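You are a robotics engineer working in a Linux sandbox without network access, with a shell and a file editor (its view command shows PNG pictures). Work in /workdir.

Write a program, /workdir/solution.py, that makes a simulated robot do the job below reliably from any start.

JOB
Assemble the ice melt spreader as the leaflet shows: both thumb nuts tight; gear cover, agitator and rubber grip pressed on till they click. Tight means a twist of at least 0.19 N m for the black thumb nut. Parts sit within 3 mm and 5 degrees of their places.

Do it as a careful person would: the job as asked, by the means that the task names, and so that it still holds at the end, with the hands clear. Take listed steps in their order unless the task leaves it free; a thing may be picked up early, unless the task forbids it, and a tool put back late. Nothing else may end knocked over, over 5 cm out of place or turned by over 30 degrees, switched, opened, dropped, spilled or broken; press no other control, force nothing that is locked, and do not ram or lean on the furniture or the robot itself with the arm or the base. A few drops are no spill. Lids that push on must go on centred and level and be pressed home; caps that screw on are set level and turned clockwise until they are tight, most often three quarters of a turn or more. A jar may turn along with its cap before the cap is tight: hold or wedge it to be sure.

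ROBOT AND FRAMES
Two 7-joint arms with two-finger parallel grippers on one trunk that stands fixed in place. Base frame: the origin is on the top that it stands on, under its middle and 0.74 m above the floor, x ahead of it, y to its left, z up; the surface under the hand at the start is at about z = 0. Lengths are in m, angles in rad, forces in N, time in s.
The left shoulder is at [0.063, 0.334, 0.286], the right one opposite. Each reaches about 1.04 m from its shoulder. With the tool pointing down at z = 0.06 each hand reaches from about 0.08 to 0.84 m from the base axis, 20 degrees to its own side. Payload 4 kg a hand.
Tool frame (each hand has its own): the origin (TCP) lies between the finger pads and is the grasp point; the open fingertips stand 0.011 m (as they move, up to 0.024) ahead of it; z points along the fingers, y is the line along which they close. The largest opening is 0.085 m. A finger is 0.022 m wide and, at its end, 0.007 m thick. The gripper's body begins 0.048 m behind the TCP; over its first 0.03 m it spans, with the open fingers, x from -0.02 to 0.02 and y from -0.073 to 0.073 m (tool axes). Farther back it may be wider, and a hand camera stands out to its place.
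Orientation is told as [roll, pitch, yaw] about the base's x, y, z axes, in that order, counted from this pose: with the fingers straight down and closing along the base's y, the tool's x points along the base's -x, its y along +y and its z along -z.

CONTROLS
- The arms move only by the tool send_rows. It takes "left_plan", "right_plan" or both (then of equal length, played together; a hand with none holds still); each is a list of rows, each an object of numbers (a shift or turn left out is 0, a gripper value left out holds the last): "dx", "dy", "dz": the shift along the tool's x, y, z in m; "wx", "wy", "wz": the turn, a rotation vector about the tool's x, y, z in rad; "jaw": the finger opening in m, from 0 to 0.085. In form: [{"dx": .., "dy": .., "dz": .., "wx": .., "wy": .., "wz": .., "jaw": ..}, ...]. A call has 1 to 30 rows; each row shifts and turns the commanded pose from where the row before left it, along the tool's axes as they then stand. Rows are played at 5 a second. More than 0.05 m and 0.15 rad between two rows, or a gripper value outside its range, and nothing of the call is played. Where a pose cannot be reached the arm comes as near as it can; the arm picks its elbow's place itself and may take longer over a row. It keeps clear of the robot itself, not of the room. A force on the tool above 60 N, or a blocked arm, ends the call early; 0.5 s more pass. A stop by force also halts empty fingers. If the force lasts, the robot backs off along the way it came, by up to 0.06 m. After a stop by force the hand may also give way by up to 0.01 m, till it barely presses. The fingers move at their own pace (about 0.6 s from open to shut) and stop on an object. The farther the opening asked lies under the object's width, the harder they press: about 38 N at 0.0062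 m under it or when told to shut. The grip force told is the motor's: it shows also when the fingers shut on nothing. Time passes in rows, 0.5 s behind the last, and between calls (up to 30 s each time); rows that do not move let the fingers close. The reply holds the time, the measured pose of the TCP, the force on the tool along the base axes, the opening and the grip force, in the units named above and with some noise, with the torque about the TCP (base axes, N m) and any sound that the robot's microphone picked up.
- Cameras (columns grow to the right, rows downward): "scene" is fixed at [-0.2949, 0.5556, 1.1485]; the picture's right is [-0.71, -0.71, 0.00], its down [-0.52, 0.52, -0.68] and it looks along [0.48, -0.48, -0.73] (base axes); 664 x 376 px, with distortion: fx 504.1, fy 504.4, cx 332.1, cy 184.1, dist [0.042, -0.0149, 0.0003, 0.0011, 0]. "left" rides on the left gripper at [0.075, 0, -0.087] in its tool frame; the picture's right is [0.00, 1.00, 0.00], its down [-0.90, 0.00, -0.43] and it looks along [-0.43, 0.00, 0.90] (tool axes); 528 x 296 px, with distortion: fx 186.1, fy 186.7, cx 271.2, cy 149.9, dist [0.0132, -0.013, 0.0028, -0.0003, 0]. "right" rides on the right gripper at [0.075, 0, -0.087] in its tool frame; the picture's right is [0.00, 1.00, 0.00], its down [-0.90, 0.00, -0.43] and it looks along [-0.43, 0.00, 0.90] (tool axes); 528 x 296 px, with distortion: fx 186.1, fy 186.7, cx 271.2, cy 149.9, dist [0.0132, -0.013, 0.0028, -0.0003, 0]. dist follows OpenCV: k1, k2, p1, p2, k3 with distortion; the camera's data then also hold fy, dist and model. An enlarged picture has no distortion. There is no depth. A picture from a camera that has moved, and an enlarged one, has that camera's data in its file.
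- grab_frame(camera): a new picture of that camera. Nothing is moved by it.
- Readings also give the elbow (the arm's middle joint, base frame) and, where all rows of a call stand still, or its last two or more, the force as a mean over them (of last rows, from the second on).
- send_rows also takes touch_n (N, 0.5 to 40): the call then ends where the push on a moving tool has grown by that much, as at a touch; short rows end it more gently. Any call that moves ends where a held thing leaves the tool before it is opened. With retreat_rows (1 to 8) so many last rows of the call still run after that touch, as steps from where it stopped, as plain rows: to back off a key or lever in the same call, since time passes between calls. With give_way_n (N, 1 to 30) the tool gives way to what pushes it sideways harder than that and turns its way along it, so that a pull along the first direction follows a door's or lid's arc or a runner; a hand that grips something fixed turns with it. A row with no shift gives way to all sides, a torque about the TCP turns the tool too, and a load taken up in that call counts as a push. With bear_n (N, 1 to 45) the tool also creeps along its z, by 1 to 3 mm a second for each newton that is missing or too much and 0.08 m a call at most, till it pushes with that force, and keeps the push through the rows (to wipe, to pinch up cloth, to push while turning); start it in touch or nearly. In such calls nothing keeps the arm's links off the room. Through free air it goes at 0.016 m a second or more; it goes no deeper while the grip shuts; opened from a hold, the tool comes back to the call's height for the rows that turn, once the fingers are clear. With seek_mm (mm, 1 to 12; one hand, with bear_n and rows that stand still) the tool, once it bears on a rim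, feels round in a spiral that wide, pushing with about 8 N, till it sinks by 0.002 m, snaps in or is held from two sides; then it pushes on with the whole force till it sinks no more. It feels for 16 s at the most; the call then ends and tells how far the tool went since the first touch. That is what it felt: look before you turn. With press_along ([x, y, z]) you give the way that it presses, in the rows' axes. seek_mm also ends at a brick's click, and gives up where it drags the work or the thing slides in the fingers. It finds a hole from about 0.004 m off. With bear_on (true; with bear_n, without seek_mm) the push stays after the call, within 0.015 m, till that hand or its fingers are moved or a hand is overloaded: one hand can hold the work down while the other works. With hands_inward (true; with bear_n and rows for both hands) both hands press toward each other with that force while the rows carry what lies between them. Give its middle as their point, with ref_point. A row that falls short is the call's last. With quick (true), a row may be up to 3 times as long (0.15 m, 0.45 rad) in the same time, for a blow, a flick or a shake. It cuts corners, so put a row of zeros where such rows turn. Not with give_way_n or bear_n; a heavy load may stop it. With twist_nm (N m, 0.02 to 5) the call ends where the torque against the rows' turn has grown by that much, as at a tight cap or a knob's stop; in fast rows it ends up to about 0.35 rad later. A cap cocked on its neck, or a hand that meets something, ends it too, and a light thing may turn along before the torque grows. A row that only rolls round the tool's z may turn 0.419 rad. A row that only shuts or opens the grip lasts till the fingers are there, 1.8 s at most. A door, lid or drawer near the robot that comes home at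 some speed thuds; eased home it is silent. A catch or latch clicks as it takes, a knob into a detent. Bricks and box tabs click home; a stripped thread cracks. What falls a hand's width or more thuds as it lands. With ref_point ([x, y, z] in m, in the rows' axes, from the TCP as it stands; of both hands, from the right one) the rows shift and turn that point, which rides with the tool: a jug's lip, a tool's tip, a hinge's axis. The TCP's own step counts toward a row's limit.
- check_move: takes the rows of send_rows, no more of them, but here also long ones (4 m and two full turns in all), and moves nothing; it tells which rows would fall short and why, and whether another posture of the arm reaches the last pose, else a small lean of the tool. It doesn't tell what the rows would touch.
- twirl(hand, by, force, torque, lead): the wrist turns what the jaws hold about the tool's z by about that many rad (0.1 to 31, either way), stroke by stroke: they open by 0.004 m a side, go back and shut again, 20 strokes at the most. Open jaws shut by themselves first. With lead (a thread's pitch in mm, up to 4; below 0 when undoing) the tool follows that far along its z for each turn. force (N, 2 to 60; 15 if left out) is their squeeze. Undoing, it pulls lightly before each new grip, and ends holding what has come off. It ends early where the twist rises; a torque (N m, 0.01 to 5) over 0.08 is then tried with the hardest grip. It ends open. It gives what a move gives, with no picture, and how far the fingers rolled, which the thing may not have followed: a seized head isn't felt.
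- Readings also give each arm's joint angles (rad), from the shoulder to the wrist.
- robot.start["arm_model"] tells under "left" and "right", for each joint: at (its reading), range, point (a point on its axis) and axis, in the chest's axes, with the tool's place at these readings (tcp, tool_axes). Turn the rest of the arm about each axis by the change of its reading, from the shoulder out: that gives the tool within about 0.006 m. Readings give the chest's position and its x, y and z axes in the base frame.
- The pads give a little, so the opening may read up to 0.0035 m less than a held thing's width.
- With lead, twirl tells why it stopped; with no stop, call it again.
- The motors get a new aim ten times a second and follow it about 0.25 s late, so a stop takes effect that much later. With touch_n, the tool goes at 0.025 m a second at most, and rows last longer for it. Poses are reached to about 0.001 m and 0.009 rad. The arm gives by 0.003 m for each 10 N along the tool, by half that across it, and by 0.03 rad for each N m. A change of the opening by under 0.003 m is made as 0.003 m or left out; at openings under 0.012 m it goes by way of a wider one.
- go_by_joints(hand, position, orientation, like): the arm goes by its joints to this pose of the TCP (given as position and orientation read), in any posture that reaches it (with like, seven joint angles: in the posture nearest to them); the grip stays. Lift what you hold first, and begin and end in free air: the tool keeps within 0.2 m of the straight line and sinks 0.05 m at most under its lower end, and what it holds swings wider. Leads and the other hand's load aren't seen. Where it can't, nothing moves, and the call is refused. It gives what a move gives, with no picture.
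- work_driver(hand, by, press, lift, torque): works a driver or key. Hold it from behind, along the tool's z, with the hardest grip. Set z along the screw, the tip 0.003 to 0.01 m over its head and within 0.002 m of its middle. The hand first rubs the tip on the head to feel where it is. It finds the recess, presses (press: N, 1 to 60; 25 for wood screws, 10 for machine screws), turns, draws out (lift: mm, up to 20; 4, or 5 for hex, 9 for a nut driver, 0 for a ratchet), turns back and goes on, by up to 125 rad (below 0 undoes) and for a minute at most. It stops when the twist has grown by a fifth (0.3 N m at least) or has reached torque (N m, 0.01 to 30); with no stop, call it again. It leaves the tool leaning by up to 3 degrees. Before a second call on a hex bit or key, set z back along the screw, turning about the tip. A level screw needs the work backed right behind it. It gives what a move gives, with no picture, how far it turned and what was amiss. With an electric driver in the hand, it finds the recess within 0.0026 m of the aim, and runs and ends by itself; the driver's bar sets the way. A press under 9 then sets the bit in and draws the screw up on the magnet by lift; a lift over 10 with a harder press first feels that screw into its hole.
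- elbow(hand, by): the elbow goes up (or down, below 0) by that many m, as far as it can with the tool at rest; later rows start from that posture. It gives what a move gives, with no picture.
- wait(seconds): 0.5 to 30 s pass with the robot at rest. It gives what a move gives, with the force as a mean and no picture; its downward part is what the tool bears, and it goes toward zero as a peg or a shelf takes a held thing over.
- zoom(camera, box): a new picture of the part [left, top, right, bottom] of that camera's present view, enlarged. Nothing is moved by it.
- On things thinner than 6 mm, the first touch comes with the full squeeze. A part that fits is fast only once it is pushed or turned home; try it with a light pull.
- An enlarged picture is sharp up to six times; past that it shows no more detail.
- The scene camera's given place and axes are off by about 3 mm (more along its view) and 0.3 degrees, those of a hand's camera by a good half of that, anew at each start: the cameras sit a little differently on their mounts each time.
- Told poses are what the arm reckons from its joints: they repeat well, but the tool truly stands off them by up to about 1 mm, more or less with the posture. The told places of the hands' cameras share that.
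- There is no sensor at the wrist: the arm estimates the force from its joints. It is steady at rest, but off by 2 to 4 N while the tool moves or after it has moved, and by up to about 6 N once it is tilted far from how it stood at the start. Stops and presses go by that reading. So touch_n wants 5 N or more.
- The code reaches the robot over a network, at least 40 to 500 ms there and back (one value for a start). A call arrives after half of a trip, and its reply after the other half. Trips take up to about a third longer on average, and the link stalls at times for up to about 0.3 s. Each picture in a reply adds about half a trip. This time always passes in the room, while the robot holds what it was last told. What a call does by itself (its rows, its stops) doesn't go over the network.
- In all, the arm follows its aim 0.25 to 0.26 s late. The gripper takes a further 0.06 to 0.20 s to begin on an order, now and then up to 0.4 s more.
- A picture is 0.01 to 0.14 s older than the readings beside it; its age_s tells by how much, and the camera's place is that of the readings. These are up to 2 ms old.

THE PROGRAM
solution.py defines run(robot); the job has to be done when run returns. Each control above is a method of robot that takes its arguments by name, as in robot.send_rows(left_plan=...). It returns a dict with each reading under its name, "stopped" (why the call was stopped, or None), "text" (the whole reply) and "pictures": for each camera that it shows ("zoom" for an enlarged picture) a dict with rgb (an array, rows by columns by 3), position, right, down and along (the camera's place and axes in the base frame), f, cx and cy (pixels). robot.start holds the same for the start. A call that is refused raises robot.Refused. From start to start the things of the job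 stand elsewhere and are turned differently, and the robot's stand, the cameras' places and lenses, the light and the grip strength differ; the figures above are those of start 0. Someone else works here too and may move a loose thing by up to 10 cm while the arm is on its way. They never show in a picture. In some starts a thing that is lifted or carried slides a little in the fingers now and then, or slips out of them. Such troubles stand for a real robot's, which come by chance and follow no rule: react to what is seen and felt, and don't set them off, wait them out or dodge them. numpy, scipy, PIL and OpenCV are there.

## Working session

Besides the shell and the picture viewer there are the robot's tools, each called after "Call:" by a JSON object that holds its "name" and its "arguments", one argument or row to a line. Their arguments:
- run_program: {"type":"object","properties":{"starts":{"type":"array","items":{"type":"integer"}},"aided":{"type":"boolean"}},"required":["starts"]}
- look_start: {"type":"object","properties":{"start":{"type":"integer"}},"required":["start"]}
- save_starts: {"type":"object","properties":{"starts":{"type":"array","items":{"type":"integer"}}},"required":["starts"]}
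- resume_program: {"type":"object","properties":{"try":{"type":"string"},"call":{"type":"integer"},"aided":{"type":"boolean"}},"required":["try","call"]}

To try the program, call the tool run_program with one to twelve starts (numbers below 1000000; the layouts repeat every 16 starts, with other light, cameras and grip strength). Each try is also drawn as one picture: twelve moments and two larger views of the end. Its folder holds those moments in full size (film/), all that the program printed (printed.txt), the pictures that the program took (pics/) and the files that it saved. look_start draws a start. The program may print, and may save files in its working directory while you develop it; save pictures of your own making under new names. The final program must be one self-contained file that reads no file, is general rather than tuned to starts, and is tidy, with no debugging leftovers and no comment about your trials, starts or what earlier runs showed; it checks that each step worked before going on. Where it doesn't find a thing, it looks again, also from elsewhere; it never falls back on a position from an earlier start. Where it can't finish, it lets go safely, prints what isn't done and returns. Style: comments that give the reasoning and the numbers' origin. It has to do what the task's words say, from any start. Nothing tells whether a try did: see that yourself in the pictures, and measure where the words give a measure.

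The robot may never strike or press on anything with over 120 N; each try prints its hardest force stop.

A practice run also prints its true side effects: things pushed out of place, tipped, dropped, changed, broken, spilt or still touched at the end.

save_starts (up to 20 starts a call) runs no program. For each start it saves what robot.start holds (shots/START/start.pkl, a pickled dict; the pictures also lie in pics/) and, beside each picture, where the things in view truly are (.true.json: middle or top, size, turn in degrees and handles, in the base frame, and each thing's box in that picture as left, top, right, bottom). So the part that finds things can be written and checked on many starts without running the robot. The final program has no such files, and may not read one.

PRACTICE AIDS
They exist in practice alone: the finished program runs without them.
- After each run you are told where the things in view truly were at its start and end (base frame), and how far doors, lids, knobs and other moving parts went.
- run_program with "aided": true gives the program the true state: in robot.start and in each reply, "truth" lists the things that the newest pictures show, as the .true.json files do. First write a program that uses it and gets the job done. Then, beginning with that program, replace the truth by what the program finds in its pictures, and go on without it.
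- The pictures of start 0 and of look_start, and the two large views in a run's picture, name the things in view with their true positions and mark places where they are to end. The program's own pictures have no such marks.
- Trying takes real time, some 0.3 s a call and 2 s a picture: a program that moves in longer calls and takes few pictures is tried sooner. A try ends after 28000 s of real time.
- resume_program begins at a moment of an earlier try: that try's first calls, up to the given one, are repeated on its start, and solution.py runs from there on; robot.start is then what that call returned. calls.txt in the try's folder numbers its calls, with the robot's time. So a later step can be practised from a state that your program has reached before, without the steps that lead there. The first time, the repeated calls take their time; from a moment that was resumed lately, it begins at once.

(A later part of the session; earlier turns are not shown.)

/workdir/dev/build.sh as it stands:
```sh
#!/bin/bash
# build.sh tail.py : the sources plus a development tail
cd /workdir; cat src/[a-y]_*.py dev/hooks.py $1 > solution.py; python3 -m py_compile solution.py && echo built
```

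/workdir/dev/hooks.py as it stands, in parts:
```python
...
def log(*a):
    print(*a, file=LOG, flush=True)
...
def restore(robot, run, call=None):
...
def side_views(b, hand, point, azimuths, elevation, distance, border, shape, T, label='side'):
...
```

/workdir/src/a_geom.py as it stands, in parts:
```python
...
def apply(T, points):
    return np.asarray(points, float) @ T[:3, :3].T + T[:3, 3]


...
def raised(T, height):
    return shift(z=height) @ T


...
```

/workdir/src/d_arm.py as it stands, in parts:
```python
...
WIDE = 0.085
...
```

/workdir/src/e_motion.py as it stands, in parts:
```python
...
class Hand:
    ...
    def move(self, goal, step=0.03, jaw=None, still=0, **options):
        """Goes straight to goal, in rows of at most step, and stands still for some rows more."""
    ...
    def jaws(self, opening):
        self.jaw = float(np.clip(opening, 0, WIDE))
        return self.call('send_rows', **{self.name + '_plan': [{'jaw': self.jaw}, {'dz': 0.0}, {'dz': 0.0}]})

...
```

Call:
{"name": "run_program", "arguments": {
  "starts": [324,325,326,327,328,329,330,331,332,333,334,335],
  "aided": true
}}

```text
start 324: the program ran to its end; ended at 1658 s after 702 calls; force stops 0; side effects: none; picture: runs/074_start324/film.png
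truly, at the start (base frame, m): spreader body middle [0.238, -0.208, 0.061], turned -72.0 degrees; gear spindle middle [0.33, -0.027, 0.064], turned -62.0 degrees; gear crank middle [0.302, -0.45, 0.025], turned -95.0 degrees; spinner disc middle [0.184, 0.219, 0.011], turned -11.0 degrees; hopper deck middle [0.561, 0.274, 0.009], turned 30.0 degrees; flow disc middle [0.428, -0.103, 0.01], turned 106.0 degrees; hopper middle [0.551, -0.564, 0.04], turned -131.0 degrees; lump sieve middle [0.073, -0.501, 0.012], turned -97.0 degrees; gear cover middle [0.16, 0.045, 0.018], turned 141.0 degrees; black thumb nut middle [0.287, 0.097, 0.008], turned 122.0 degrees; black thumb nut middle [0.196, -0.06, 0.008], turned -76.0 degrees; rubber grip middle [0.179, -0.372, 0.015], turned -7.0 degrees; spreader leaflet middle [0.618, -0.143, 0.133], turned -86.0 degrees; crank rest middle [0.46, -0.297, 0.027], turned -90.0 degrees; spindle holder middle [0.33, -0.027, 0.008], turned -62.0 degrees
truly, at the end (base frame, m): spreader body middle [0.242, -0.207, 0.061], turned -74.0 degrees; gear spindle middle [0.25, -0.232, 0.084], turned 106.0 degrees; gear crank middle [0.265, -0.29, 0.038], turned -74.0 degrees; spinner disc middle [0.25, -0.233, 0.097], turned 16.0 degrees; hopper deck middle [0.249, -0.233, 0.118], turned -74.0 degrees; flow disc middle [0.25, -0.233, 0.123], turned 107.0 degrees; hopper middle [0.25, -0.232, 0.154], turned 105.0 degrees; lump sieve middle [0.249, -0.233, 0.184], turned 16.0 degrees; gear cover middle [0.251, -0.239, 0.068], turned -74.0 degrees; black thumb nut middle [0.197, -0.193, 0.121], turned 118.0 degrees; black thumb nut middle [0.302, -0.271, 0.121], turned 109.0 degrees; agitator middle [0.25, -0.233, 0.142], turned 106.0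 degrees; rubber grip middle [0.221, -0.132, 0.073], turned 47.0 degrees; crank rest middle [0.46, -0.297, 0.027], turned -90.0 degrees; spindle holder middle [0.33, -0.026, 0.008], turned -62.0 degrees; spreader leaflet middle [0.618, -0.143, 0.133], turned -86.0 degrees
The spreader is assembled.

start 325: the program ran to its end; ended at 1430 s after 697 calls; force stops 0; side effects: none; picture: runs/074_start325/film.png
truly, at the start (base frame, m): spreader body middle [0.435, -0.201, 0.061], turned -7.0 degrees; gear spindle middle [0.418, -0.022, 0.064], turned -97.0 degrees; gear crank middle [0.28, -0.361, 0.025], turned 149.0 degrees; spinner disc middle [0.144, 0.155, 0.011], turned 155.0 degrees; hopper deck middle [0.544, 0.219, 0.009], turned 157.0 degrees; flow disc middle [0.531, 0.076, 0.01], turned -96.0 degrees; hopper middle [0.532, -0.491, 0.04], turned -143.0 degrees; lump sieve middle [0.22, -0.561, 0.012], turned 21.0 degrees; gear cover middle [0.228, -0.222, 0.018], turned -151.0 degrees; black thumb nut middle [0.306, -0.067, 0.008], turned 127.0 degrees; black thumb nut middle [0.384, -0.354, 0.008], turned -28.0 degrees; agitator middle [0.399, -0.522, 0.009], turned -8.0 degrees; rubber grip middle [0.133, -0.103, 0.015], turned 7.0 degrees; crank rest middle [0.51, -0.347, 0.027], turned -90.0 degrees; spindle holder middle [0.418, -0.022, 0.008], turned -97.0 degrees; spreader leaflet middle [0.682, -0.164, 0.133], turned -90.0 degrees
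truly, at the end (base frame, m): spreader body middle [0.437, -0.202, 0.061], turned -35.0 degrees; gear spindle middle [0.458, -0.217, 0.084], turned 26.0 degrees; gear crank middle [0.508, -0.251, 0.038], turned -35.0 degrees; spinner disc middle [0.459, -0.217, 0.097], turned 146.0 degrees; hopper deck middle [0.459, -0.217, 0.118], turned 145.0 degrees; flow disc middle [0.459, -0.217, 0.123], turned -34.0 degrees; hopper middle [0.459, -0.217, 0.154], turned -147.0 degrees; lump sieve middle [0.459, -0.216, 0.184], turned 175.0 degrees; gear cover middle [0.464, -0.221, 0.068], turned -34.0 degrees; black thumb nut middle [0.393, -0.22, 0.121], turned -42.0 degrees; agitator middle [0.458, -0.217, 0.142], turned 145.0 degrees; rubber grip middle [0.373, -0.158, 0.073], turned 173.0 degrees; spreader leaflet middle [0.682, -0.164, 0.133], turned -90.0 degrees; crank rest middle [0.51, -0.347, 0.027], turned -90.0 degrees; spindle holder middle [0.418, -0.022, 0.008], turned -97.0 degrees
Mishap: the gear cover has not clicked.
The spreader is assembled.

start 326: the program ran to its end; ended at 1754 s after 826 calls; force stops 0; side effects: none; picture: runs/074_start326/film.png
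truly, at the start (base frame, m): spreader body middle [0.341, 0.303, 0.061], turned -4.0 degrees; gear spindle middle [0.477, 0.43, 0.064], turned -100.0 degrees; gear crank middle [0.593, -0.037, 0.025], turned 82.0 degrees; spinner disc middle [0.301, 0.458, 0.011], turned 40.0 degrees; hopper deck middle [0.479, 0.574, 0.009], turned -114.0 degrees; flow disc middle [0.178, 0.39, 0.01], turned -130.0 degrees; hopper middle [0.559, -0.173, 0.04], turned -86.0 degrees; lump sieve middle [0.145, 0.028, 0.012], turned 26.0 degrees; gear cover middle [0.131, 0.547, 0.018], turned -100.0 degrees; black thumb nut middle [0.354, 0.102, 0.008], turned -63.0 degrees; black thumb nut middle [0.439, 0.16, 0.008], turned -57.0 degrees; agitator middle [0.283, 0.164, 0.009], turned 55.0 degrees; rubber grip middle [0.41, -0.008, 0.015], turned 111.0 degrees; spindle holder middle [0.477, 0.43, 0.008], turned -100.0 degrees; crank rest middle [0.51, 0.053, 0.027], turned -90.0 degrees; spreader leaflet middle [0.661, 0.266, 0.133], turned -88.0 degrees
truly, at the end (base frame, m): spreader body middle [0.344, 0.305, 0.061], turned -4.0 degrees; gear spindle middle [0.37, 0.303, 0.084], turned -124.0 degrees; gear crank middle [0.43, 0.298, 0.038], turned -4.0 degrees; spinner disc middle [0.37, 0.302, 0.097], turned -4.0 degrees; hopper deck middle [0.37, 0.303, 0.118], turned 176.0 degrees; flow disc middle [0.369, 0.302, 0.123], turned 175.0 degrees; hopper middle [0.371, 0.302, 0.154], turned 135.0 degrees; lump sieve middle [0.371, 0.302, 0.184], turned 86.0 degrees; gear cover middle [0.377, 0.303, 0.068], turned -4.0 degrees; black thumb nut middle [0.425, 0.339, 0.121], turned -126.0 degrees; black thumb nut middle [0.316, 0.267, 0.121], turned -36.0 degrees; agitator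 middle [0.37, 0.303, 0.142], turned -3.0 degrees; rubber grip middle [0.267, 0.31, 0.073], turned -140.0 degrees; spindle holder middle [0.477, 0.43, 0.008], turned -100.0 degrees; spreader leaflet middle [0.661, 0.266, 0.133], turned -88.0 degrees; crank rest middle [0.51, 0.053, 0.027], turned -90.0 degrees
Mishap: the spinner disc is not where it was.
Mishap: the right arm finds no free way.
Mishap: the right arm finds no free way.
Mishap: the agitator has not clicked.
The spreader is assembled.

start 327: the program ran to its end; ended at 979 s after 505 calls; force stops 0; side effects: none; picture: runs/074_start327/film.png
truly, at the start (base frame, m): spreader body middle [0.368, -0.236, 0.061], turned 46.0 degrees; gear spindle middle [0.31, 0.03, 0.064], turned -46.0 degrees; gear crank middle [0.481, -0.384, 0.025], turned 32.0 degrees; spinner disc middle [0.071, 0.079, 0.011], turned 46.0 degrees; hopper deck middle [0.16, 0.234, 0.009], turned 84.0 degrees; flow disc middle [0.214, 0.003, 0.01], turned -92.0 degrees; hopper middle [0.701, -0.313, 0.04], turned -144.0 degrees; lump sieve middle [0.419, -0.518, 0.012], turned -164.0 degrees; gear cover middle [0.128, -0.053, 0.018], turned 142.0 degrees; black thumb nut middle [0.428, -0.305, 0.008], turned 22.0 degrees; black thumb nut middle [0.167, -0.287, 0.008], turned -32.0 degrees; agitator middle [0.347, -0.056, 0.009], turned 58.0 degrees; rubber grip middle [0.235, -0.207, 0.015], turned 100.0 degrees; spreader leaflet middle [0.507, 0.081, 0.133], turned -50.0 degrees; crank rest middle [0.535, -0.168, 0.027], turned -45.0 degrees; spindle holder middle [0.31, 0.03, 0.008], turned -46.0 degrees
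truly, at the end (base frame, m): spreader body middle [0.368, -0.238, 0.061], turned 46.0 degrees; gear spindle middle [0.386, -0.22, 0.084], turned -74.0 degrees; gear crank middle [0.428, -0.177, 0.038], turned 46.0 degrees; spinner disc middle [0.386, -0.22, 0.097], turned 46.0 degrees; hopper deck middle [0.385, -0.22, 0.119], turned -134.0 degrees; flow disc middle [0.214, 0.003, 0.01], turned -92.0 degrees; hopper middle [0.701, -0.313, 0.04], turned -144.0 degrees; lump sieve middle [0.419, -0.518, 0.012], turned -164.0 degrees; gear cover middle [0.391, -0.214, 0.068], turned 46.0 degrees; black thumb nut middle [0.378, -0.284, 0.121], turned -20.0 degrees; black thumb nut middle [0.357, -0.155, 0.008], turned -155.0 degrees; agitator middle [0.347, -0.056, 0.009], turned 58.0 degrees; rubber grip middle [0.235, -0.207, 0.015], turned 100.0 degrees; crank rest middle [0.535, -0.168, 0.027], turned -45.0 degrees; spindle holder middle [0.309, 0.03, 0.008], turned -46.0 degrees; spreader leaflet middle [0.507, 0.081, 0.133], turned -50.0 degrees
Mishap: the spinner disc is turned.
Mishap: the black thumb nut has slipped out.
Mishap: the black thumb nut has slipped out.
Mishap: no hand can bring the black thumb nut to its place.
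Mishap: no hand can bring the black thumb nut to its place.
Mishap: no hand can bring the black thumb nut to its place.
Mishap: no hand can bring the black thumb nut to its place.
Mishap: no hand can bring the black thumb nut to its place.
Mishap: no hand can bring the black thumb nut to its place.
Mishap: no hand can bring the black thumb nut to its place.
Mishap: no hand can bring the black thumb nut to its place.
Mishap: no hand can bring the black thumb nut to its place.
Mishap: no hand can bring the black thumb nut to its place.
Mishap: no hand can bring the black thumb nut to its place.
Given up, as no hand can bring the black thumb nut to its place. Not fitted: black thumb nut, flow disc, agitator, rubber grip, hopper, lump sieve.

start 328: the program ran to its end; ended at 1584 s after 700 calls; force stops 0; side effects: none; picture: runs/074_start328/film.png
truly, at the start (base frame, m): spreader body middle [0.4, -0.126, 0.061], turned 60.0 degrees; gear spindle middle [0.259, 0.079, 0.064], turned -11.0 degrees; gear crank middle [0.652, -0.151, 0.038], turned -42.0 degrees; spinner disc middle [0.214, -0.038, 0.011], turned 120.0 degrees; hopper deck middle [0.228, 0.262, 0.009], turned -122.0 degrees; flow disc middle [0.189, -0.16, 0.01], turned -36.0 degrees; hopper middle [0.53, -0.308, 0.04], turned 169.0 degrees; lump sieve middle [0.237, -0.413, 0.012], turned 33.0 degrees; gear cover middle [0.211, -0.259, 0.018], turned -144.0 degrees; black thumb nut middle [0.169, 0.046, 0.008], turned 26.0 degrees; black thumb nut middle [0.347, 0.039, 0.008], turned -102.0 degrees; agitator middle [0.477, -0.429, 0.009], turned -39.0 degrees; rubber grip middle [0.793, -0.18, 0.015], turned -105.0 degrees; spreader leaflet middle [0.53, 0.138,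 0.133], turned -45.0 degrees; spindle holder middle [0.259, 0.079, 0.008], turned -11.0 degrees; crank rest middle [0.642, -0.142, 0.027], turned -42.0 degrees
truly, at the end (base frame, m): spreader body middle [0.4, -0.123, 0.061], turned 58.0 degrees; gear crank middle [0.445, -0.051, 0.038], turned 58.0 degrees; spinner disc middle [0.414, -0.101, 0.097], turned -121.0 degrees; hopper deck middle [0.414, -0.102, 0.118], turned 58.0 degrees; flow disc middle [0.414, -0.101, 0.123], turned 58.0 degrees; hopper middle [0.413, -0.102, 0.154], turned -148.0 degrees; lump sieve middle [0.413, -0.101, 0.184], turned 57.0 degrees; gear cover middle [0.417, -0.095, 0.068], turned 58.0 degrees; black thumb nut middle [0.407, -0.036, 0.121], turned 57.0 degrees; black thumb nut middle [0.42, -0.166, 0.121], turned 165.0 degrees; agitator middle [0.414, -0.102, 0.142], turned -122.0 degrees; rubber grip middle [0.358, -0.189, 0.073], turned -64.0 degrees; spreader leaflet middle [0.53, 0.138, 0.133], turned -45.0 degrees; crank rest middle [0.642, -0.142, 0.027], turned -42.0 degrees; spindle holder middle [0.259, 0.079, 0.008], turned -11.0 degrees
Mishap: the gear crank is not where it was.
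The spreader is assembled.

start 329: the program ran to its end; ended at 1785 s after 773 calls; force stops 0; side effects: none; picture: runs/074_start329/film.png
truly, at the start (base frame, m): spreader body middle [0.353, -0.068, 0.061], turned 4.0 degrees; gear spindle middle [0.465, 0.05, 0.064], turned -124.0 degrees; gear crank middle [0.324, -0.373, 0.025], turned -153.0 degrees; spinner disc middle [0.235, 0.106, 0.011], turned -106.0 degrees; hopper deck middle [0.535, 0.25, 0.009], turned -144.0 degrees; flow disc middle [0.369, 0.186, 0.01], turned 39.0 degrees; hopper middle [0.542, -0.5, 0.04], turned -125.0 degrees; lump sieve middle [0.192, -0.513, 0.012], turned -13.0 degrees; gear cover middle [0.177, -0.13, 0.018], turned 79.0 degrees; black thumb nut middle [0.527, -0.076, 0.008], turned 162.0 degrees; black thumb nut middle [0.485, -0.17, 0.008], turned 38.0 degrees; agitator middle [0.459, -0.241, 0.009], turned -176.0 degrees; rubber grip middle [0.284, -0.17, 0.015], turned 2.0 degrees; spindle holder middle [0.465, 0.05, 0.008], turned -124.0 degrees; crank rest middle [0.51, -0.297, 0.027], turned -90.0 degrees; spreader leaflet middle [0.674, -0.1, 0.133], turned -90.0 degrees
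truly, at the end (base frame, m): spreader body middle [0.353, -0.063, 0.061], turned -2.0 degrees; gear spindle middle [0.379, -0.064, 0.084], turned -153.0 degrees; spinner disc middle [0.379, -0.064, 0.097], turned 178.0 degrees; hopper deck middle [0.379, -0.065, 0.118], turned 177.0 degrees; flow disc middle [0.379, -0.064, 0.123], turned 176.0 degrees; hopper middle [0.379, -0.064, 0.154], turned -112.0 degrees; lump sieve middle [0.379, -0.064, 0.184], turned -3.0 degrees; gear cover middle [0.386, -0.064, 0.068], turned -2.0 degrees; black thumb nut middle [0.432, -0.026, 0.121], turned -166.0 degrees; black thumb nut middle [0.325, -0.102, 0.121], turned 83.0 degrees; agitator middle [0.379, -0.064, 0.142], turned 177.0 degrees; rubber grip middle [0.275, -0.06, 0.073], turned 117.0 degrees; spindle holder middle [0.465, 0.05, 0.008], turned -124.0 degrees; spreader leaflet middle [0.674, -0.1, 0.133], turned -90.0 degrees; crank rest middle [0.51, -0.297, 0.027], turned -90.0 degrees
Mishap: the hopper deck has slipped out.
Mishap: the flow disc has slipped out.
Mishap: the flow disc is turned.
Mishap: the lump sieve is turned.
The spreader is assembled.

start 330: the program ran to its end; ended at 1871 s after 758 calls; force stops 0; side effects: none; picture: runs/074_start330/film.png
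truly, at the start (base frame, m): spreader body middle [0.4, -0.168, 0.061], turned -109.0 degrees; gear spindle middle [0.503, 0.039, 0.064], turned -86.0 degrees; gear crank middle [0.199, -0.24, 0.025], turned 175.0 degrees; spinner disc middle [0.221, 0.18, 0.011], turned 71.0 degrees; hopper deck middle [0.406, 0.196, 0.009], turned 63.0 degrees; flow disc middle [0.229, -0.009, 0.01], turned 118.0 degrees; hopper middle [0.634, -0.573, 0.04], turned 59.0 degrees; lump sieve middle [0.36, -0.553, 0.012], turned 31.0 degrees; gear cover middle [0.402, 0.003, 0.018], turned 26.0 degrees; black thumb nut middle [0.374, -0.342, 0.008], turned -139.0 degrees; black thumb nut middle [0.181, -0.164, 0.008], turned 174.0 degrees; agitator middle [0.241, -0.37, 0.009], turned 122.0 degrees; rubber grip middle [0.475, -0.227, 0.015], turned 14.0 degrees; spreader leaflet middle [0.663, -0.104, 0.133], turned -90.0 degrees; spindle holder middle [0.503, 0.039, 0.008], turned -86.0 degrees; crank rest middle [0.51, -0.347, 0.027], turned -90.0 degrees
truly, at the end (base frame, m): spreader body middle [0.398, -0.167, 0.061], turned -111.0 degrees; gear crank middle [0.368, -0.247, 0.038], turned -111.0 degrees; spinner disc middle [0.389, -0.191, 0.097], turned 160.0 degrees; hopper deck middle [0.389, -0.191, 0.118], turned 69.0 degrees; flow disc middle [0.39, -0.191, 0.123], turned 72.0 degrees; hopper middle [0.39, -0.191, 0.154], turned -68.0 degrees; lump sieve middle [0.39, -0.191, 0.184], turned 100.0 degrees; gear cover middle [0.386, -0.198, 0.068], turned -111.0 degrees; black thumb nut middle [0.37, -0.129, 0.121], turned -91.0 degrees; agitator middle [0.389, -0.191, 0.142], turned 69.0 degrees; rubber grip middle [0.425, -0.094, 0.073], turned 114.0 degrees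; crank rest middle [0.51, -0.347, 0.027], turned -90.0 degrees; spreader leaflet middle [0.663, -0.104, 0.133], turned -90.0 degrees; spindle holder middle [0.503, 0.039, 0.008], turned -86.0 degrees
The spreader is assembled.

start 331: the program ran to its end; ended at 1408 s after 683 calls; force stops 0; side effects: none; picture: runs/074_start331/film.png
truly, at the start (base frame, m): spreader body middle [0.44, 0.129, 0.061], turned 118.0 degrees; gear spindle middle [0.499, 0.389, 0.064], turned -72.0 degrees; gear crank middle [0.458, -0.052, 0.038], turned -69.0 degrees; spinner disc middle [0.206, 0.519, 0.011], turned 6.0 degrees; hopper deck middle [0.575, 0.587, 0.009], turned -111.0 degrees; flow disc middle [0.261, 0.406, 0.01], turned 63.0 degrees; hopper middle [0.461, -0.27, 0.04], turned -90.0 degrees; lump sieve middle [0.24, 0.022, 0.012], turned 89.0 degrees; gear cover middle [0.227, 0.278, 0.018], turned 73.0 degrees; black thumb nut middle [0.307, 0.169, 0.008], turned -27.0 degrees; black thumb nut middle [0.377, -0.017, 0.008], turned 126.0 degrees; agitator middle [0.33, -0.186, 0.009], turned -79.0 degrees; rubber grip middle [0.209, 0.161, 0.015], turned 164.0 degrees; crank rest middle [0.453, -0.04, 0.027], turned -69.0 degrees; spindle holder middle [0.499, 0.389, 0.008], turned -72.0 degrees; spreader leaflet middle [0.667, 0.135, 0.133], turned -89.0 degrees
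truly, at the end (base frame, m): spreader body middle [0.44, 0.128, 0.061], turned 116.0 degrees; gear spindle middle [0.429, 0.152, 0.084], turned -95.0 degrees; gear crank middle [0.404, 0.205, 0.038], turned 116.0 degrees; spinner disc middle [0.43, 0.152, 0.097], turned -63.0 degrees; hopper deck middle [0.43, 0.151, 0.118], turned 116.0 degrees; flow disc middle [0.43, 0.151, 0.123], turned 116.0 degrees; hopper middle [0.429, 0.152, 0.154], turned 140.0 degrees; lump sieve middle [0.43, 0.152, 0.184], turned 146.0 degrees; gear cover middle [0.426, 0.158, 0.068], turned 116.0 degrees; black thumb nut middle [0.488, 0.122, 0.121], turned -127.0 degrees; black thumb nut middle [0.37, 0.181, 0.121], turned 23.0 degrees; agitator middle [0.429, 0.152, 0.142], turned -65.0 degrees; rubber grip middle [0.474, 0.058, 0.073], turned -80.0 degrees; spreader leaflet middle [0.667, 0.135, 0.133], turned -89.0 degrees; crank rest middle [0.453, -0.04, 0.027], turned -69.0 degrees; spindle holder middle [0.499, 0.389, 0.008], turned -72.0 degrees
The spreader is assembled.

start 332: the program ran to its end; ended at 1489 s after 735 calls; force stops 0; side effects: none; picture: runs/074_start332/film.png
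truly, at the start (base frame, m): spreader body middle [0.262, -0.124, 0.061], turned 66.0 degrees; gear spindle middle [0.166, 0.037, 0.064], turned -53.0 degrees; gear crank middle [0.296, -0.457, 0.025], turned -139.0 degrees; spinner disc middle [0.061, 0.172, 0.011], turned 125.0 degrees; hopper deck middle [0.237, 0.298, 0.009], turned -156.0 degrees; flow disc middle [0.407, -0.193, 0.01], turned -153.0 degrees; hopper middle [0.695, -0.384, 0.04], turned -156.0 degrees; lump sieve middle [0.525, -0.469, 0.012], turned -64.0 degrees; gear cover middle [0.098, -0.09, 0.018], turned 134.0 degrees; black thumb nut middle [0.171, -0.347, 0.008], turned -178.0 degrees; black thumb nut middle [0.404, -0.039, 0.008], turned 116.0 degrees; agitator middle [0.283, -0.282, 0.009], turned -91.0 degrees; rubber grip middle [0.461, -0.349, 0.015], turned -118.0 degrees; spreader leaflet middle [0.523, 0.06, 0.133], turned -44.0 degrees; crank rest middle [0.535, -0.168, 0.027], turned -45.0 degrees
truly, at the end (base frame, m): spreader body middle [0.256, -0.119, 0.061], turned 67.0 degrees; gear spindle middle [0.266, -0.095, 0.084], turned 123.0 degrees; gear crank middle [0.29, -0.04, 0.038], turned 66.0 degrees; spinner disc middle [0.266, -0.096, 0.097], turned -116.0 degrees; hopper deck middle [0.267, -0.095, 0.118], turned 67.0 degrees; flow disc middle [0.266, -0.096, 0.123], turned -113.0 degrees; hopper middle [0.267, -0.095, 0.154], turned 79.0 degrees; lump sieve middle [0.266, -0.094, 0.184], turned 6.0 degrees; gear cover middle [0.269, -0.089, 0.068], turned 67.0 degrees; black thumb nut middle [0.25, -0.032, 0.121], turned -42.0 degrees; black thumb nut middle [0.282, -0.159, 0.121], turned 160.0 degrees; agitator middle [0.266, -0.095, 0.142], turned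 66.0 degrees; rubber grip middle [0.225, -0.191, 0.073], turned -49.0 degrees; spindle holder middle [0.165, 0.037, 0.008], turned -53.0 degrees; spreader leaflet middle [0.523, 0.06, 0.133], turned -44.0 degrees; crank rest middle [0.535, -0.168, 0.027], turned -45.0 degrees
Mishap: the left arm was blocked.
Mishap: the left arm was blocked.
Mishap: the lump sieve is turned.
The spreader is assembled.

start 333: the program ran to its end; ended at 1778 s after 1142 calls; force stops 0; side effects: none; picture: runs/074_start333/film.png
truly, at the start (base frame, m): spreader body middle [0.265, -0.3, 0.061], turned 3.0 degrees; gear spindle middle [0.543, -0.023, 0.064], turned -121.0 degrees; gear crank middle [0.189, -0.394, 0.025], turned 179.0 degrees; spinner disc middle [0.254, 0.085, 0.011], turned 139.0 degrees; hopper deck middle [0.409, 0.108, 0.009], turned 175.0 degrees; flow disc middle [0.371, -0.019, 0.01], turned -125.0 degrees; hopper middle [0.576, -0.663, 0.04], turned -145.0 degrees; lump sieve middle [0.28, -0.572, 0.012], turned -119.0 degrees; gear cover middle [0.35, -0.119, 0.018], turned 40.0 degrees; black thumb nut middle [0.21, -0.035, 0.008], turned -33.0 degrees; black thumb nut middle [0.444, -0.147, 0.008], turned 119.0 degrees; agitator middle [0.492, -0.208, 0.009], turned 102.0 degrees; rubber grip middle [0.423, -0.482, 0.015], turned -84.0 degrees; crank rest middle [0.51, -0.447, 0.027], turned -90.0 degrees; spindle holder middle [0.543, -0.023, 0.008], turned -121.0 degrees; spreader leaflet middle [0.671, -0.313, 0.133], turned -86.0 degrees
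truly, at the end (base frame, m): spreader body middle [0.269, -0.296, 0.061], turned 1.0 degrees; gear spindle middle [0.295, -0.296, 0.084], turned -149.0 degrees; gear crank middle [0.361, -0.294, 0.048], turned 1.0 degrees; spinner disc middle [0.254, 0.085, 0.011], turned 139.0 degrees; hopper deck middle [0.409, 0.108, 0.009], turned 175.0 degrees; flow disc middle [0.371, -0.019, 0.01], turned -125.0 degrees; hopper middle [0.576, -0.663, 0.04], turned -145.0 degrees; lump sieve middle [0.28, -0.572, 0.012], turned -119.0 degrees; gear cover middle [0.28, -0.12, 0.018], turned -149.0 degrees; black thumb nut middle [0.21, -0.035, 0.008], turned -33.0 degrees; black thumb nut middle [0.444, -0.147, 0.008], turned 119.0 degrees; agitator middle [0.492, -0.208, 0.009], turned 102.0 degrees; rubber grip middle [0.423, -0.482, 0.015], turned -84.0 degrees; spindle holder middle [0.543, -0.023, 0.008], turned -121.0 degrees; spreader leaflet middle [0.671, -0.313, 0.133], turned -86.0 degrees
Mishap: the gear cover does not go on.
Mishap: the gear cover does not go on.
Mishap: the gear cover is not where it was.
Mishap: the gear cover does not go on.
Mishap: the gear cover has slipped out.
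Mishap: the gear cover does not go on.
Mishap: the gear cover does not go on.
Mishap: the gear cover does not go on.
Mishap: the gear cover does not go on.
Mishap: the gear cover does not go on.
Mishap: the gear cover does not go on.
Mishap: the gear cover does not go on.
Given up, as the gear cover does not go on. Not fitted: gear cover, spinner disc, hopper deck, black thumb nut, black thumb nut, flow disc, agitator, rubber grip, hopper, lump sieve.

start 334: the program ran to its end; ended at 1619 s after 750 calls; force stops 0; side effects: none; picture: runs/074_start334/film.png
truly, at the start (base frame, m): spreader body middle [0.299, -0.155, 0.061], turned -34.0 degrees; gear spindle middle [0.307, 0.055, 0.064], turned -69.0 degrees; gear crank middle [0.382, -0.559, 0.025], turned -141.0 degrees; spinner disc middle [0.166, -0.048, 0.011], turned -131.0 degrees; hopper deck middle [0.096, 0.133, 0.009], turned -179.0 degrees; flow disc middle [0.509, -0.168, 0.01], turned 179.0 degrees; hopper middle [0.726, -0.342, 0.04], turned -35.0 degrees; lump sieve middle [0.537, -0.507, 0.012], turned -112.0 degrees; gear cover middle [0.08, -0.132, 0.018], turned 59.0 degrees; black thumb nut middle [0.286, -0.338, 0.008], turned -28.0 degrees; black thumb nut middle [0.321, -0.419, 0.008], turned -126.0 degrees; agitator middle [0.443, -0.13, 0.009], turned 110.0 degrees; rubber grip middle [0.385, -0.393, 0.015], turned -53.0 degrees; spreader leaflet middle [0.555, 0.029, 0.133], turned -45.0 degrees; spindle holder middle [0.307, 0.055, 0.008], turned -69.0 degrees; crank rest middle [0.606, -0.238, 0.027], turned -45.0 degrees
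truly, at the end (base frame, m): spreader body middle [0.297, -0.154, 0.061], turned -35.0 degrees; gear crank middle [0.367, -0.204, 0.038], turned -35.0 degrees; spinner disc middle [0.318, -0.169, 0.097], turned 145.0 degrees; hopper deck middle [0.317, -0.169, 0.118], turned 145.0 degrees; flow disc middle [0.318, -0.17, 0.123], turned 144.0 degrees; hopper middle [0.318, -0.169, 0.154], turned 170.0 degrees; lump sieve middle [0.318, -0.169, 0.184], turned 114.0 degrees; gear cover middle [0.324, -0.173, 0.068], turned -35.0 degrees; black thumb nut middle [0.384, -0.166, 0.121], turned -23.0 degrees; black thumb nut middle [0.253, -0.172, 0.121], turned -8.0 degrees; agitator middle [0.318, -0.169, 0.142], turned -35.0 degrees; spindle holder middle [0.307, 0.055, 0.008], turned -69.0 degrees; spreader leaflet middle [0.555, 0.029, 0.133], turned -45.0 degrees; crank rest middle [0.606, -0.238, 0.027], turned -45.0 degrees
Mishap: the spinner disc is not where it was.
Mishap: the flow disc is turned.
Mishap: the rubber grip is not home.
The spreader is assembled.

start 335: the program ran to its end; ended at 1520 s after 732 calls; force stops 0; side effects: none; picture: runs/074_start335/film.png
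truly, at the start (base frame, m): spreader body middle [0.169, 0.162, 0.061], turned 121.0 degrees; gear spindle middle [0.404, 0.359, 0.064], turned -91.0 degrees; gear crank middle [0.274, -0.107, 0.025], turned 106.0 degrees; spinner disc middle [0.202, 0.586, 0.011], turned 117.0 degrees; hopper deck middle [0.471, 0.49, 0.009], turned -84.0 degrees; flow disc middle [0.368, 0.214, 0.01], turned -112.0 degrees; hopper middle [0.343, -0.313, 0.04], turned -72.0 degrees; lump sieve middle [0.062, -0.153, 0.012], turned -90.0 degrees; gear cover middle [0.177, 0.338, 0.018], turned 88.0 degrees; black thumb nut middle [0.224, 0.008, 0.008], turned -38.0 degrees; black thumb nut middle [0.204, 0.443, 0.008], turned 111.0 degrees; agitator middle [0.301, 0.109, 0.009], turned 124.0 degrees; rubber grip middle [0.31, -0.013, 0.015], turned 0.0 degrees; crank rest middle [0.41, -0.047, 0.027], turned -90.0 degrees; spreader leaflet middle [0.572, 0.15, 0.133], turned -92.0 degrees; spindle holder middle [0.404, 0.359, 0.008], turned -91.0 degrees
truly, at the end (base frame, m): spreader body middle [0.169, 0.162, 0.061], turned 168.0 degrees; gear spindle middle [0.143, 0.167, 0.084], turned -12.0 degrees; gear crank middle [0.085, 0.18, 0.038], turned 168.0 degrees; spinner disc middle [0.143, 0.167, 0.097], turned -12.0 degrees; hopper deck middle [0.144, 0.167, 0.118], turned 168.0 degrees; flow disc middle [0.143, 0.167, 0.123], turned -13.0 degrees; hopper middle [0.144, 0.166, 0.154], turned -175.0 degrees; lump sieve middle [0.144, 0.167, 0.184], turned -72.0 degrees; gear cover middle [0.137, 0.169, 0.068], turned 168.0 degrees; black thumb nut middle [0.203, 0.195, 0.121], turned -65.0 degrees; black thumb nut middle [0.084, 0.139, 0.121], turned 0.0 degrees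; agitator middle [0.143, 0.167, 0.142], turned 168.0 degrees; rubber grip middle [0.245, 0.146, 0.073], turned 3.0 degrees; spindle holder middle [0.404, 0.359, 0.008], turned -91.0 degrees; crank rest middle [0.41, -0.047, 0.027], turned -90.0 degrees
The spreader is assembled.
```

```bash
cd /workdir; cat > dev/fl.sh <<'E'
#!/bin/bash
# fl.sh RUNDIR : the log without calls and tracebacks
grep -vE '^  \[|^  File|^    |^Traceback|^$|scan s0|^During|^<run_path|LANDED scene' /workdir/runs/$1/log.txt | cut -c1-${W:-150} | sed 's/Traceback (most.*//'
E
chmod +x dev/fl.sh; echo "### 333"; dev/fl.sh 074_start333 | awk '/== gear crank/{p=1} p' | grep -v '^n[0-9]* find' | head -48; echo "### 327"; dev/fl.sh 074_start327 | awk '/DROPPED black/{p=1} p' | head -30
```

```text
### 333
== gear crank: carried by right, tilts 35 36 w 14 cost 3.4 to 520 98 lean 69 -> 69
n36 gear crank s0.81 d 0.0 -0.6 2.0 r 0.0 0.0 0.2
n37 gear crank s0.77 d 0.2 0.2 0.1 r 0.4 0.0 0.2
n38 gear crank s0.84 d -0.1 0.6 -0.3 r -0.6 0.4 1.8
width 13.9 of 14.5
n39 gripped s0.86 d 0.1 0.1 -0.1 r 0.2 0.1 0.3
n40 hold s0.88 d -0.1 0.1 -0.5 r -0.1 0.9 0.7
== gear crank: right, tilt 1 cost 2.3
n41 gear crank s0.87 d 1.6 -1.6 1.2 r 0.5 -0.3 -1.7
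n42 gear crank s0.87 d 0.2 0.2 0.2 r 0.0 -0.1 -0.0
n43 gear crank s0.90 d 0.2 0.2 0.1 r -0.1 -0.1 -0.0
width 13.9 of 14.5
n44 gripped s0.84 d 0.1 0.1 0.1 r -0.2 0.1 -0.1
n45 hold s0.77 d 0.0 -0.0 -0.1 r 0.2 0.0 -0.0
n46 body s0.90 d -0.3 0.5 0.2 r -0.1 -0.1 0.0
n47 body s0.90 d -0.1 0.1 0.2 r -0.0 -0.1 0.0
  8 free h 5.6 off 1.0 -0.2 rot -0.2 0.0 -0.0
n48 body s0.71 d 0.6 0.0 0.5 r -0.0 0.0 -0.1
n49 hold SLID s0.79 d -0.8 -0.1 -8.7 r 0.1 -8.1 0.1
  seen h 13.4 off 2.7 -0.1 rot -0.3 8.0 0.1
  8 free h 3.9 off 0.9 0.4 rot 0.0 0.2 -0.1
seat h 3.5 off 1.2 0.4 rot 0.0 0.3 0.1
n50 body s0.85 d -1.0 0.1 0.2 r 0.1 0.2 0.1
n51 check s0.78 d 0.4 -0.7 2.4 r 0.2 0.8 0.6
checked 0.5 -0.7 2.4 rot 0.2 0.8 0.6
== gear cover: right, tilt 20 cost 1.5
n52 gear cover s0.83 d -1.0 0.1 0.1 r 0.3 -0.3 0.2
  flip lead 0.23 err -0 1 1 yaw 0
n53 gear cover s0.78 d 0.3 0.0 -0.2 r -0.1 0.1 0.1
n54 gear cover s0.81 d 0.1 0.2 -0.1 r 0.2 -0.0 -0.1
width 68.4 of 68.0
n55 gripped s0.76 d 0.2 -0.0 0.0 r -0.1 0.4 -0.2
n56 hold SLID s0.80 d -0.2 0.2 3.1 r -0.4 -1.7 0.2
n57 body s0.83 d 0.5 -0.2 0.0 r 0.0 -0.1 -0.1
n58 spindle s0.92 d 0.0 -0.0 -0.0 r -0.1 0.1 -0.0
n59 body s0.81 d -0.0 0.1 0.0 r 0.0 -0.1 0.0
n60 spindle s0.92 d 0.0 -0.1 -0.0 r -0.0 0.0 -0.0
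  68 free h 64.2 off 0.2 0.4 rot -0.1 0.1 -0.0
n61 body s0.74 d 0.0 -0.3 0.5 r -0.1 0.0 -0.2
n62 hold s0.89 d -0.3 0.1 0.3 r -0.1 -0.4 -0.2
  seen h 13.4 off -1.0 0.5 rot 0.0 0.4 0.4
  hooked h 5.3 off -0.2 0.2 rot 0.1 -0.0 0.3
n63 body s0.74 d 0.1 0.7 0.4 r -0.1 0.0 0.0
n64 hold s0.86 d -0.1 0.1 0.3 r -0.1 0.1 -0.2
  hooked h 5.5 off -0.2 -1.0 rot 0.2 -0.1 0.2
n65 body s0.72 d 0.2 -0.3 0.3 r -0.2 0.0 0.0
n66 hold s0.87 d -0.1 -0.0 0.3 r 0.3 0.3 -0.2
  hooked h 5.6 off 0.1 0.1 rot 0.1 -0.0 0.2
### 327
DROPPED black thumb nut at 440 -79 18 from body 137 56 19 ['fetch', 'carry', 'set_down', 'lower', 'move']
  LANDED right 438 -78 8 tilt 1 yaw 145.0
  LANDED right 167 -287 8 tilt 0 yaw -32.0
MISHAP the black thumb nut has slipped out 
n92 fallen black thumb nut s0.79 d 1.1 -5.0 -14.5 r 2.3 -0.8 -173.0
  shares 0.79 0.81 lean 2 roll 23 low 0.1 at 438 -79 8
== black thumb nut: left, tilt 0 cost 1.7
n93 black thumb nut s0.85 d -0.3 0.4 -0.1 r -0.1 0.0 0.0
n94 black thumb nut s0.86 d -0.1 -0.2 -0.4 r -0.0 -0.0 0.0
n95 black thumb nut s0.91 d -0.1 -0.4 -0.4 r -0.1 0.0 -0.0
width 25.5 of 25.0
n96 gripped s0.91 d 0.0 0.1 0.0 r 0.0 0.2 0.0
n97 hold s0.73 d 0.2 -0.0 -0.4 r 0.4 0.2 -0.0
n98 body s0.78 d -0.7 0.3 0.3 r 0.1 0.1 -0.1
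n99 body s0.76 d -0.5 0.4 0.2 r 0.3 0.3 -0.0
  8 free h 7.1 off -0.7 -0.5 rot -0.3 0.0 0.2
n100 body s0.78 d -0.2 -2.1 -0.1 r -0.0 -0.2 -0.0
n101 check s0.82 d -0.0 -0.6 4.8 r -0.8 0.5 -8.0
twirled None h 4.8 q 1.10 1.12 0.08 0.50 -0.07 1.54 -0.97
n102 body s0.80 d 0.4 -0.6 -0.5 r 0.0 -0.2 -0.2
n103 check s0.83 d 0.9 -0.4 2.8 r -0.1 -1.4 0.0
twirled None h 2.8 q 1.11 1.10 0.07 0.53 -0.06 1.50 -0.98
n104 body s0.81 d 0.1 -0.2 -0.3 r 0.1 -0.2 0.0
n105 check s0.83 d 0.5 -0.5 0.5 r -0.9 -0.3 -0.0
twirled the twist at the wrist rose to the torqu h 0.5 q 1.10 1.10 0.06 0.54 -0.05 1.49 -0.98
grip 35 idle -0.07 twists 0.23 0.22 0.21 0.28 Fz 3
n106 body s0.82 d 0.5 -0.4 -0.6 r 0.1 -0.2 -0.1
n107 check s0.87 d -0.2 0.4 0.4 r 1.9 2.3 0.0
checked -0.4 0.2 0.4 rot -0.3 2.9 0.0
== black thumb nut: carried by left, tilts 15 15 w 25 cost 1.0 to 400 0 lean 0 -> 0
```

```bash
cd /workdir && dev/fl.sh 074_start327 | awk '/^n107/{p=1} p' | head -22; python3 dev/show.py runs/074_start333 2 1.0 45:0 49:0 49:1 51:0 51:1 47:3; awk '/^n47 /{p=1} /^n51 /{p=0} p' runs/074_start333/log.txt | cut -c1-130
```

```text
n107 check s0.87 d -0.2 0.4 0.4 r 1.9 2.3 0.0
checked -0.4 0.2 0.4 rot -0.3 2.9 0.0
== black thumb nut: carried by left, tilts 15 15 w 25 cost 1.0 to 400 0 lean 0 -> 0
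n108 black thumb nut s0.83 d 1.3 0.4 0.6 r 0.0 0.0 -0.0
n109 black thumb nut s0.84 d -0.2 -0.1 -0.4 r 0.0 -0.0 -0.0
n110 black thumb nut s0.90 d 0.1 0.5 0.2 r 0.0 -0.0 -0.0
width 25.3 of 25.0
n111 gripped s0.95 d -0.2 0.1 0.0 r 0.2 0.1 -0.1
DROPPED black thumb nut at 331 -119 90 from body 35 109 91 ['carry', 'set_down', 'travel', 'follow', 'leg']
  LANDED left 378 -284 121 tilt 0 yaw -20.0
  LANDED left 357 -155 8 tilt 0 yaw -155.0
MISHAP the black thumb nut has slipped out 
n113 fallen black thumb nut s0.72 d -1.3 1.5 -15.5 r 1.9 4.4 -58.3
  shares 0.72 0.76 lean 5 roll -6 low -1.5 at 357 -155 7
MISHAP no hand can bring the black thumb nut to its place 
MISHAP no hand can bring the black thumb nut to its place 
MISHAP no hand can bring the black thumb nut to its place 
MISHAP no hand can bring the black thumb nut to its place 
MISHAP no hand can bring the black thumb nut to its place 
MISHAP no hand can bring the black thumb nut to its place 
MISHAP no hand can bring the black thumb nut to its place 
MISHAP no hand can bring the black thumb nut to its place 
n47 body s0.90 d -0.1 0.1 0.2 r -0.0 -0.1 0.0
  [117] t196 r send_rows {'touch_n': 8} p 382.3 -293.9 67.4 F -1 -1 6 Tz 0.01 w 13.9  
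  [118] t199 r send_rows {'touch_n': 6} p 383.5 -294.0 61.7 F 1 -1 6 Tz 0.01 w 13.9  
  8 free h 5.6 off 1.0 -0.2 rot -0.2 0.0 -0.0
n48 body s0.71 d 0.6 0.0 0.5 r -0.0 0.0 -0.1
n49 hold SLID s0.79 d -0.8 -0.1 -8.7 r 0.1 -8.1 0.1
  seen h 13.4 off 2.7 -0.1 rot -0.3 8.0 0.1
  [123] t203 r send_rows {'touch_n': 8} p 379.6 -294.1 69.8 F 0 -2 1 Tz -0.32 w 13.9  
  [124] t204 r send_rows {'touch_n': 8} p 380.5 -294.4 69.2 F -2 -1 2 Tz -0.31 w 13.9  
  [125] t206 r send_rows {'touch_n': 6} p 381.4 -293.7 62.2 F -1 -2 4 Tz -0.18 w 13.9  
  8 free h 3.9 off 0.9 0.4 rot 0.0 0.2 -0.1
  [126] t208 r send_rows {'touch_n': 6} p 381.8 -293.6 61.7 F -1 -2 2 Tz -0.11 w 13.9 stopped in row 4 (right hand): TOUCH 
seat h 3.5 off 1.2 0.4 rot 0.0 0.3 0.1
  [127] t209 r send_rows  p 380.8 -293.4 61.7 F -2 -1 0 Tz -0.09 w 20.8  
  [128] t210 r send_rows  p 381.0 -293.8 71.5 F -3 -0 -0 Tz -0.13 w 20.8  
  [129] t211 r send_rows  p 380.3 -294.1 121.8 F -1 -0 2 Tz -0.14 w 20.8  
n50 body s0.85 d -1.0 0.1 0.2 r 0.1 0.2 0.1
```

View /tmp/a.png

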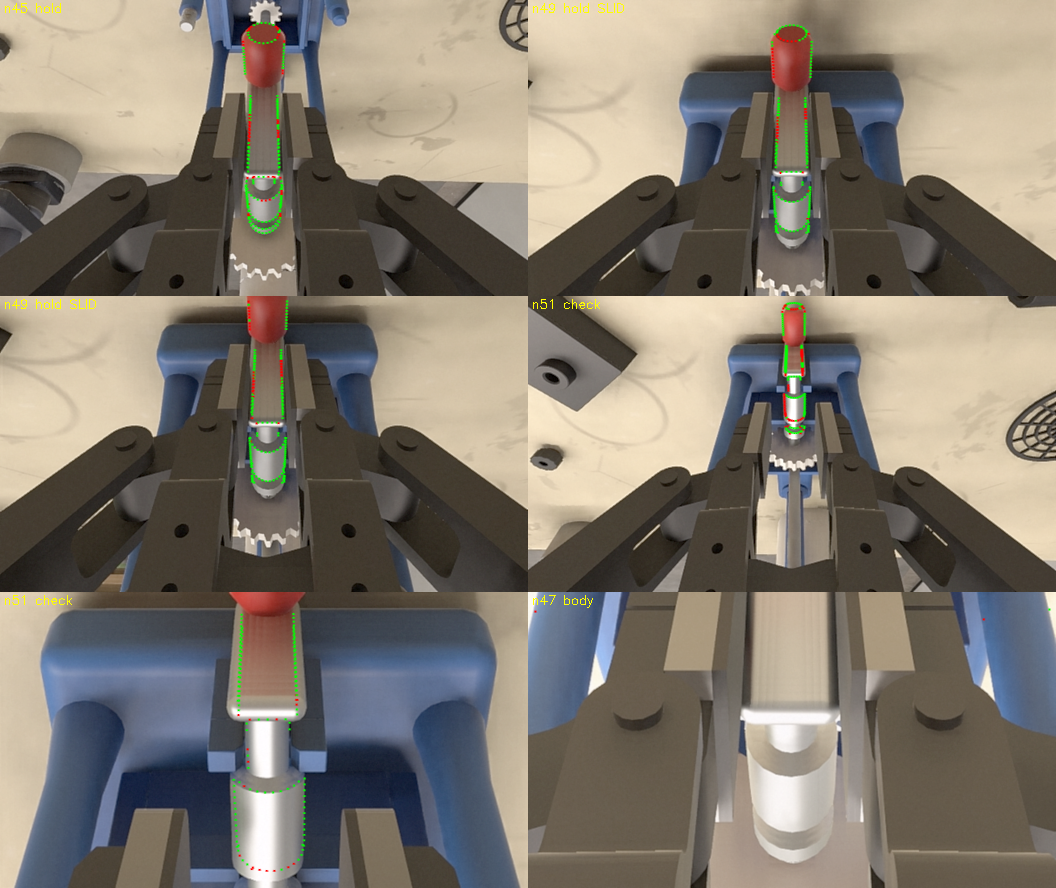

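```bash
cd /workdir && cat > dev/tail12.py <<'E'

def run(robot):
    b = restore(robot, '074_start333', 129)
    hand = b.hands[1]; crank = b.parts[1]
    for t in robot.grab_frame(camera='right')['truth']:
        if t['name'] in ('gear crank', 'spreader body', 'gear spindle'): print(t)
    hand.jaws(WIDE); hand.move(raised(hand.aim, 0.05))
    T = b.body.pose @ crank.seat
    side_views(b, hand, apply(T, (0, 0, 0.03)), (90, -90, 120, 60), 35, 0.17, 0.05, crank.shape, T)
E
dev/build.sh dev/tail12.py; grep -h -A14 "^== gear crank: [lr]" runs/074_start3*/log.txt runs/063_start3*/log.txt >/dev/null; for d in runs/063_* runs/074_*; do echo -n "$d: "; dev/fl.sh $(basename $d) | awk '/== gear crank: [lr]/{p=1} /== gear cover/{p=0} p' | grep -E '^==|  8 |seat|checked|seen' | sed 's/== gear crank: //; s/ off.*//; s/checked/chk/' | tr '\n' '|'; echo; done
```

```text
built
runs/063_start312: right, tilt 12 cost 2.8|  8 free h 4.9|seat h 1.3|chk -0.6 -0.3 2.5 rot -1.1 0.4 -0.4|
runs/063_start313: right, tilt 10 cost 2.4|right, tilt 10 cost 2.7|  8 free h 3.1|seat h 2.1|chk -0.4 -0.0 2.8 rot 0.1 1.5 -0.1|
runs/063_start314: right, tilt 1 cost 2.3|  8 free h 4.5|seat h 1.3|chk 0.5 -0.2 1.9 rot 1.0 -0.4 -0.1|
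runs/063_start315: right, tilt 10 cost 2.1|  8 free h 4.1|seat h 2.1|chk 0.3 -0.2 1.9 rot -1.0 -0.3 0.1|
runs/063_start316: right, tilt 10 cost 3.5|  8 free h 2.4|seat h 0.4|chk -0.1 0.1 1.1 rot -0.8 1.0 -0.3|
runs/063_start317: right, tilt 1 cost 2.3|detour by left, tilt 13 cost 4.9 to 605 111|
runs/063_start318: right, tilt 1 cost 0.9|  8 free h 4.1|seat h 2.2|chk -0.1 0.6 2.0 rot 0.4 1.0 -0.1|
runs/063_start319: right, tilt 3 cost 1.2|  8 free h 3.9|seat h 2.6|chk -0.1 -0.4 2.2 rot -0.2 -1.1 -0.1|
runs/063_start320: right, tilt 1 cost 3.0|  8 free h 4.0|seat h 1.6|chk -0.1 0.4 3.4 rot 1.5 -0.1 0.2|
runs/063_start321: left, tilt 11 cost 2.2|  8 free h 3.0|seat h 1.6|chk 0.1 -0.5 2.3 rot -0.1 0.8 -0.1|
runs/063_start322: right, tilt 0 cost 1.1|  8 free h 3.8|seat h 0.5|chk -0.4 0.1 0.9 rot -0.5 -0.3 -0.4|
runs/063_start323: left, tilt 2 cost 1.1|  8 free h 4.0|seat h 2.3|chk 0.4 0.4 1.0 rot -0.9 0.2 0.2|
runs/074_start324: right, tilt 1 cost 3.2|  8 free h 3.9|seat h 0.8|chk 0.7 -0.1 2.1 rot 0.9 0.5 -0.2|
runs/074_start325: right, tilt 12 cost 2.3|  8 free h 3.4|seat h 1.5|chk 0.2 -0.1 2.1 rot 0.5 0.8 -0.1|
runs/074_start326: left, tilt 1 cost 2.0|  8 free h 3.8|seat h 0.3|chk 0.2 0.6 1.1 rot 1.0 0.9 -0.5|
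runs/074_start327: right, tilt 1 cost 2.1|  8 free h 4.3|seat h 0.6|chk -0.6 0.4 0.3 rot 0.3 0.6 -0.3|
runs/074_start328: left, tilt 21 cost 1.0|right, tilt 13 cost 2.6|  8 free h 3.6|seat h 1.4|chk -0.1 -0.5 1.8 rot -0.5 0.2 -0.2|
runs/074_start329: right, tilt 10 cost 2.4|  8 free h 3.7|seat h 1.6|chk 0.1 -0.3 3.4 rot 0.0 1.7 -0.1|
runs/074_start330: right, tilt 1 cost 2.3|  8 free h 4.3|seat h 2.5|chk 0.7 0.0 2.3 rot 1.3 -0.5 -0.2|
runs/074_start331: right, tilt 10 cost 2.2|  8 free h 3.5|seat h 1.8|chk 0.4 0.3 2.1 rot -0.9 -0.3 0.2|
runs/074_start332: right, tilt 10 cost 3.4|  8 free h 3.0|seat h 0.0|chk -0.4 0.0 0.5 rot -0.3 0.4 0.0|
runs/074_start333: right, tilt 1 cost 2.3|  8 free h 5.6|  seen h 13.4|  8 free h 3.9|seat h 3.5|chk 0.5 -0.7 2.4 rot 0.2 0.8 0.6|
runs/074_start334: right, tilt 0 cost 0.9|  8 free h 4.0|seat h 2.2|chk 0.3 0.1 1.4 rot 0.5 0.6 0.1|
runs/074_start335: right, tilt 1 cost 1.3|  8 free h 4.3|seat h 2.5|chk 0.2 -0.1 2.7 rot -0.1 -1.5 -0.0|
```

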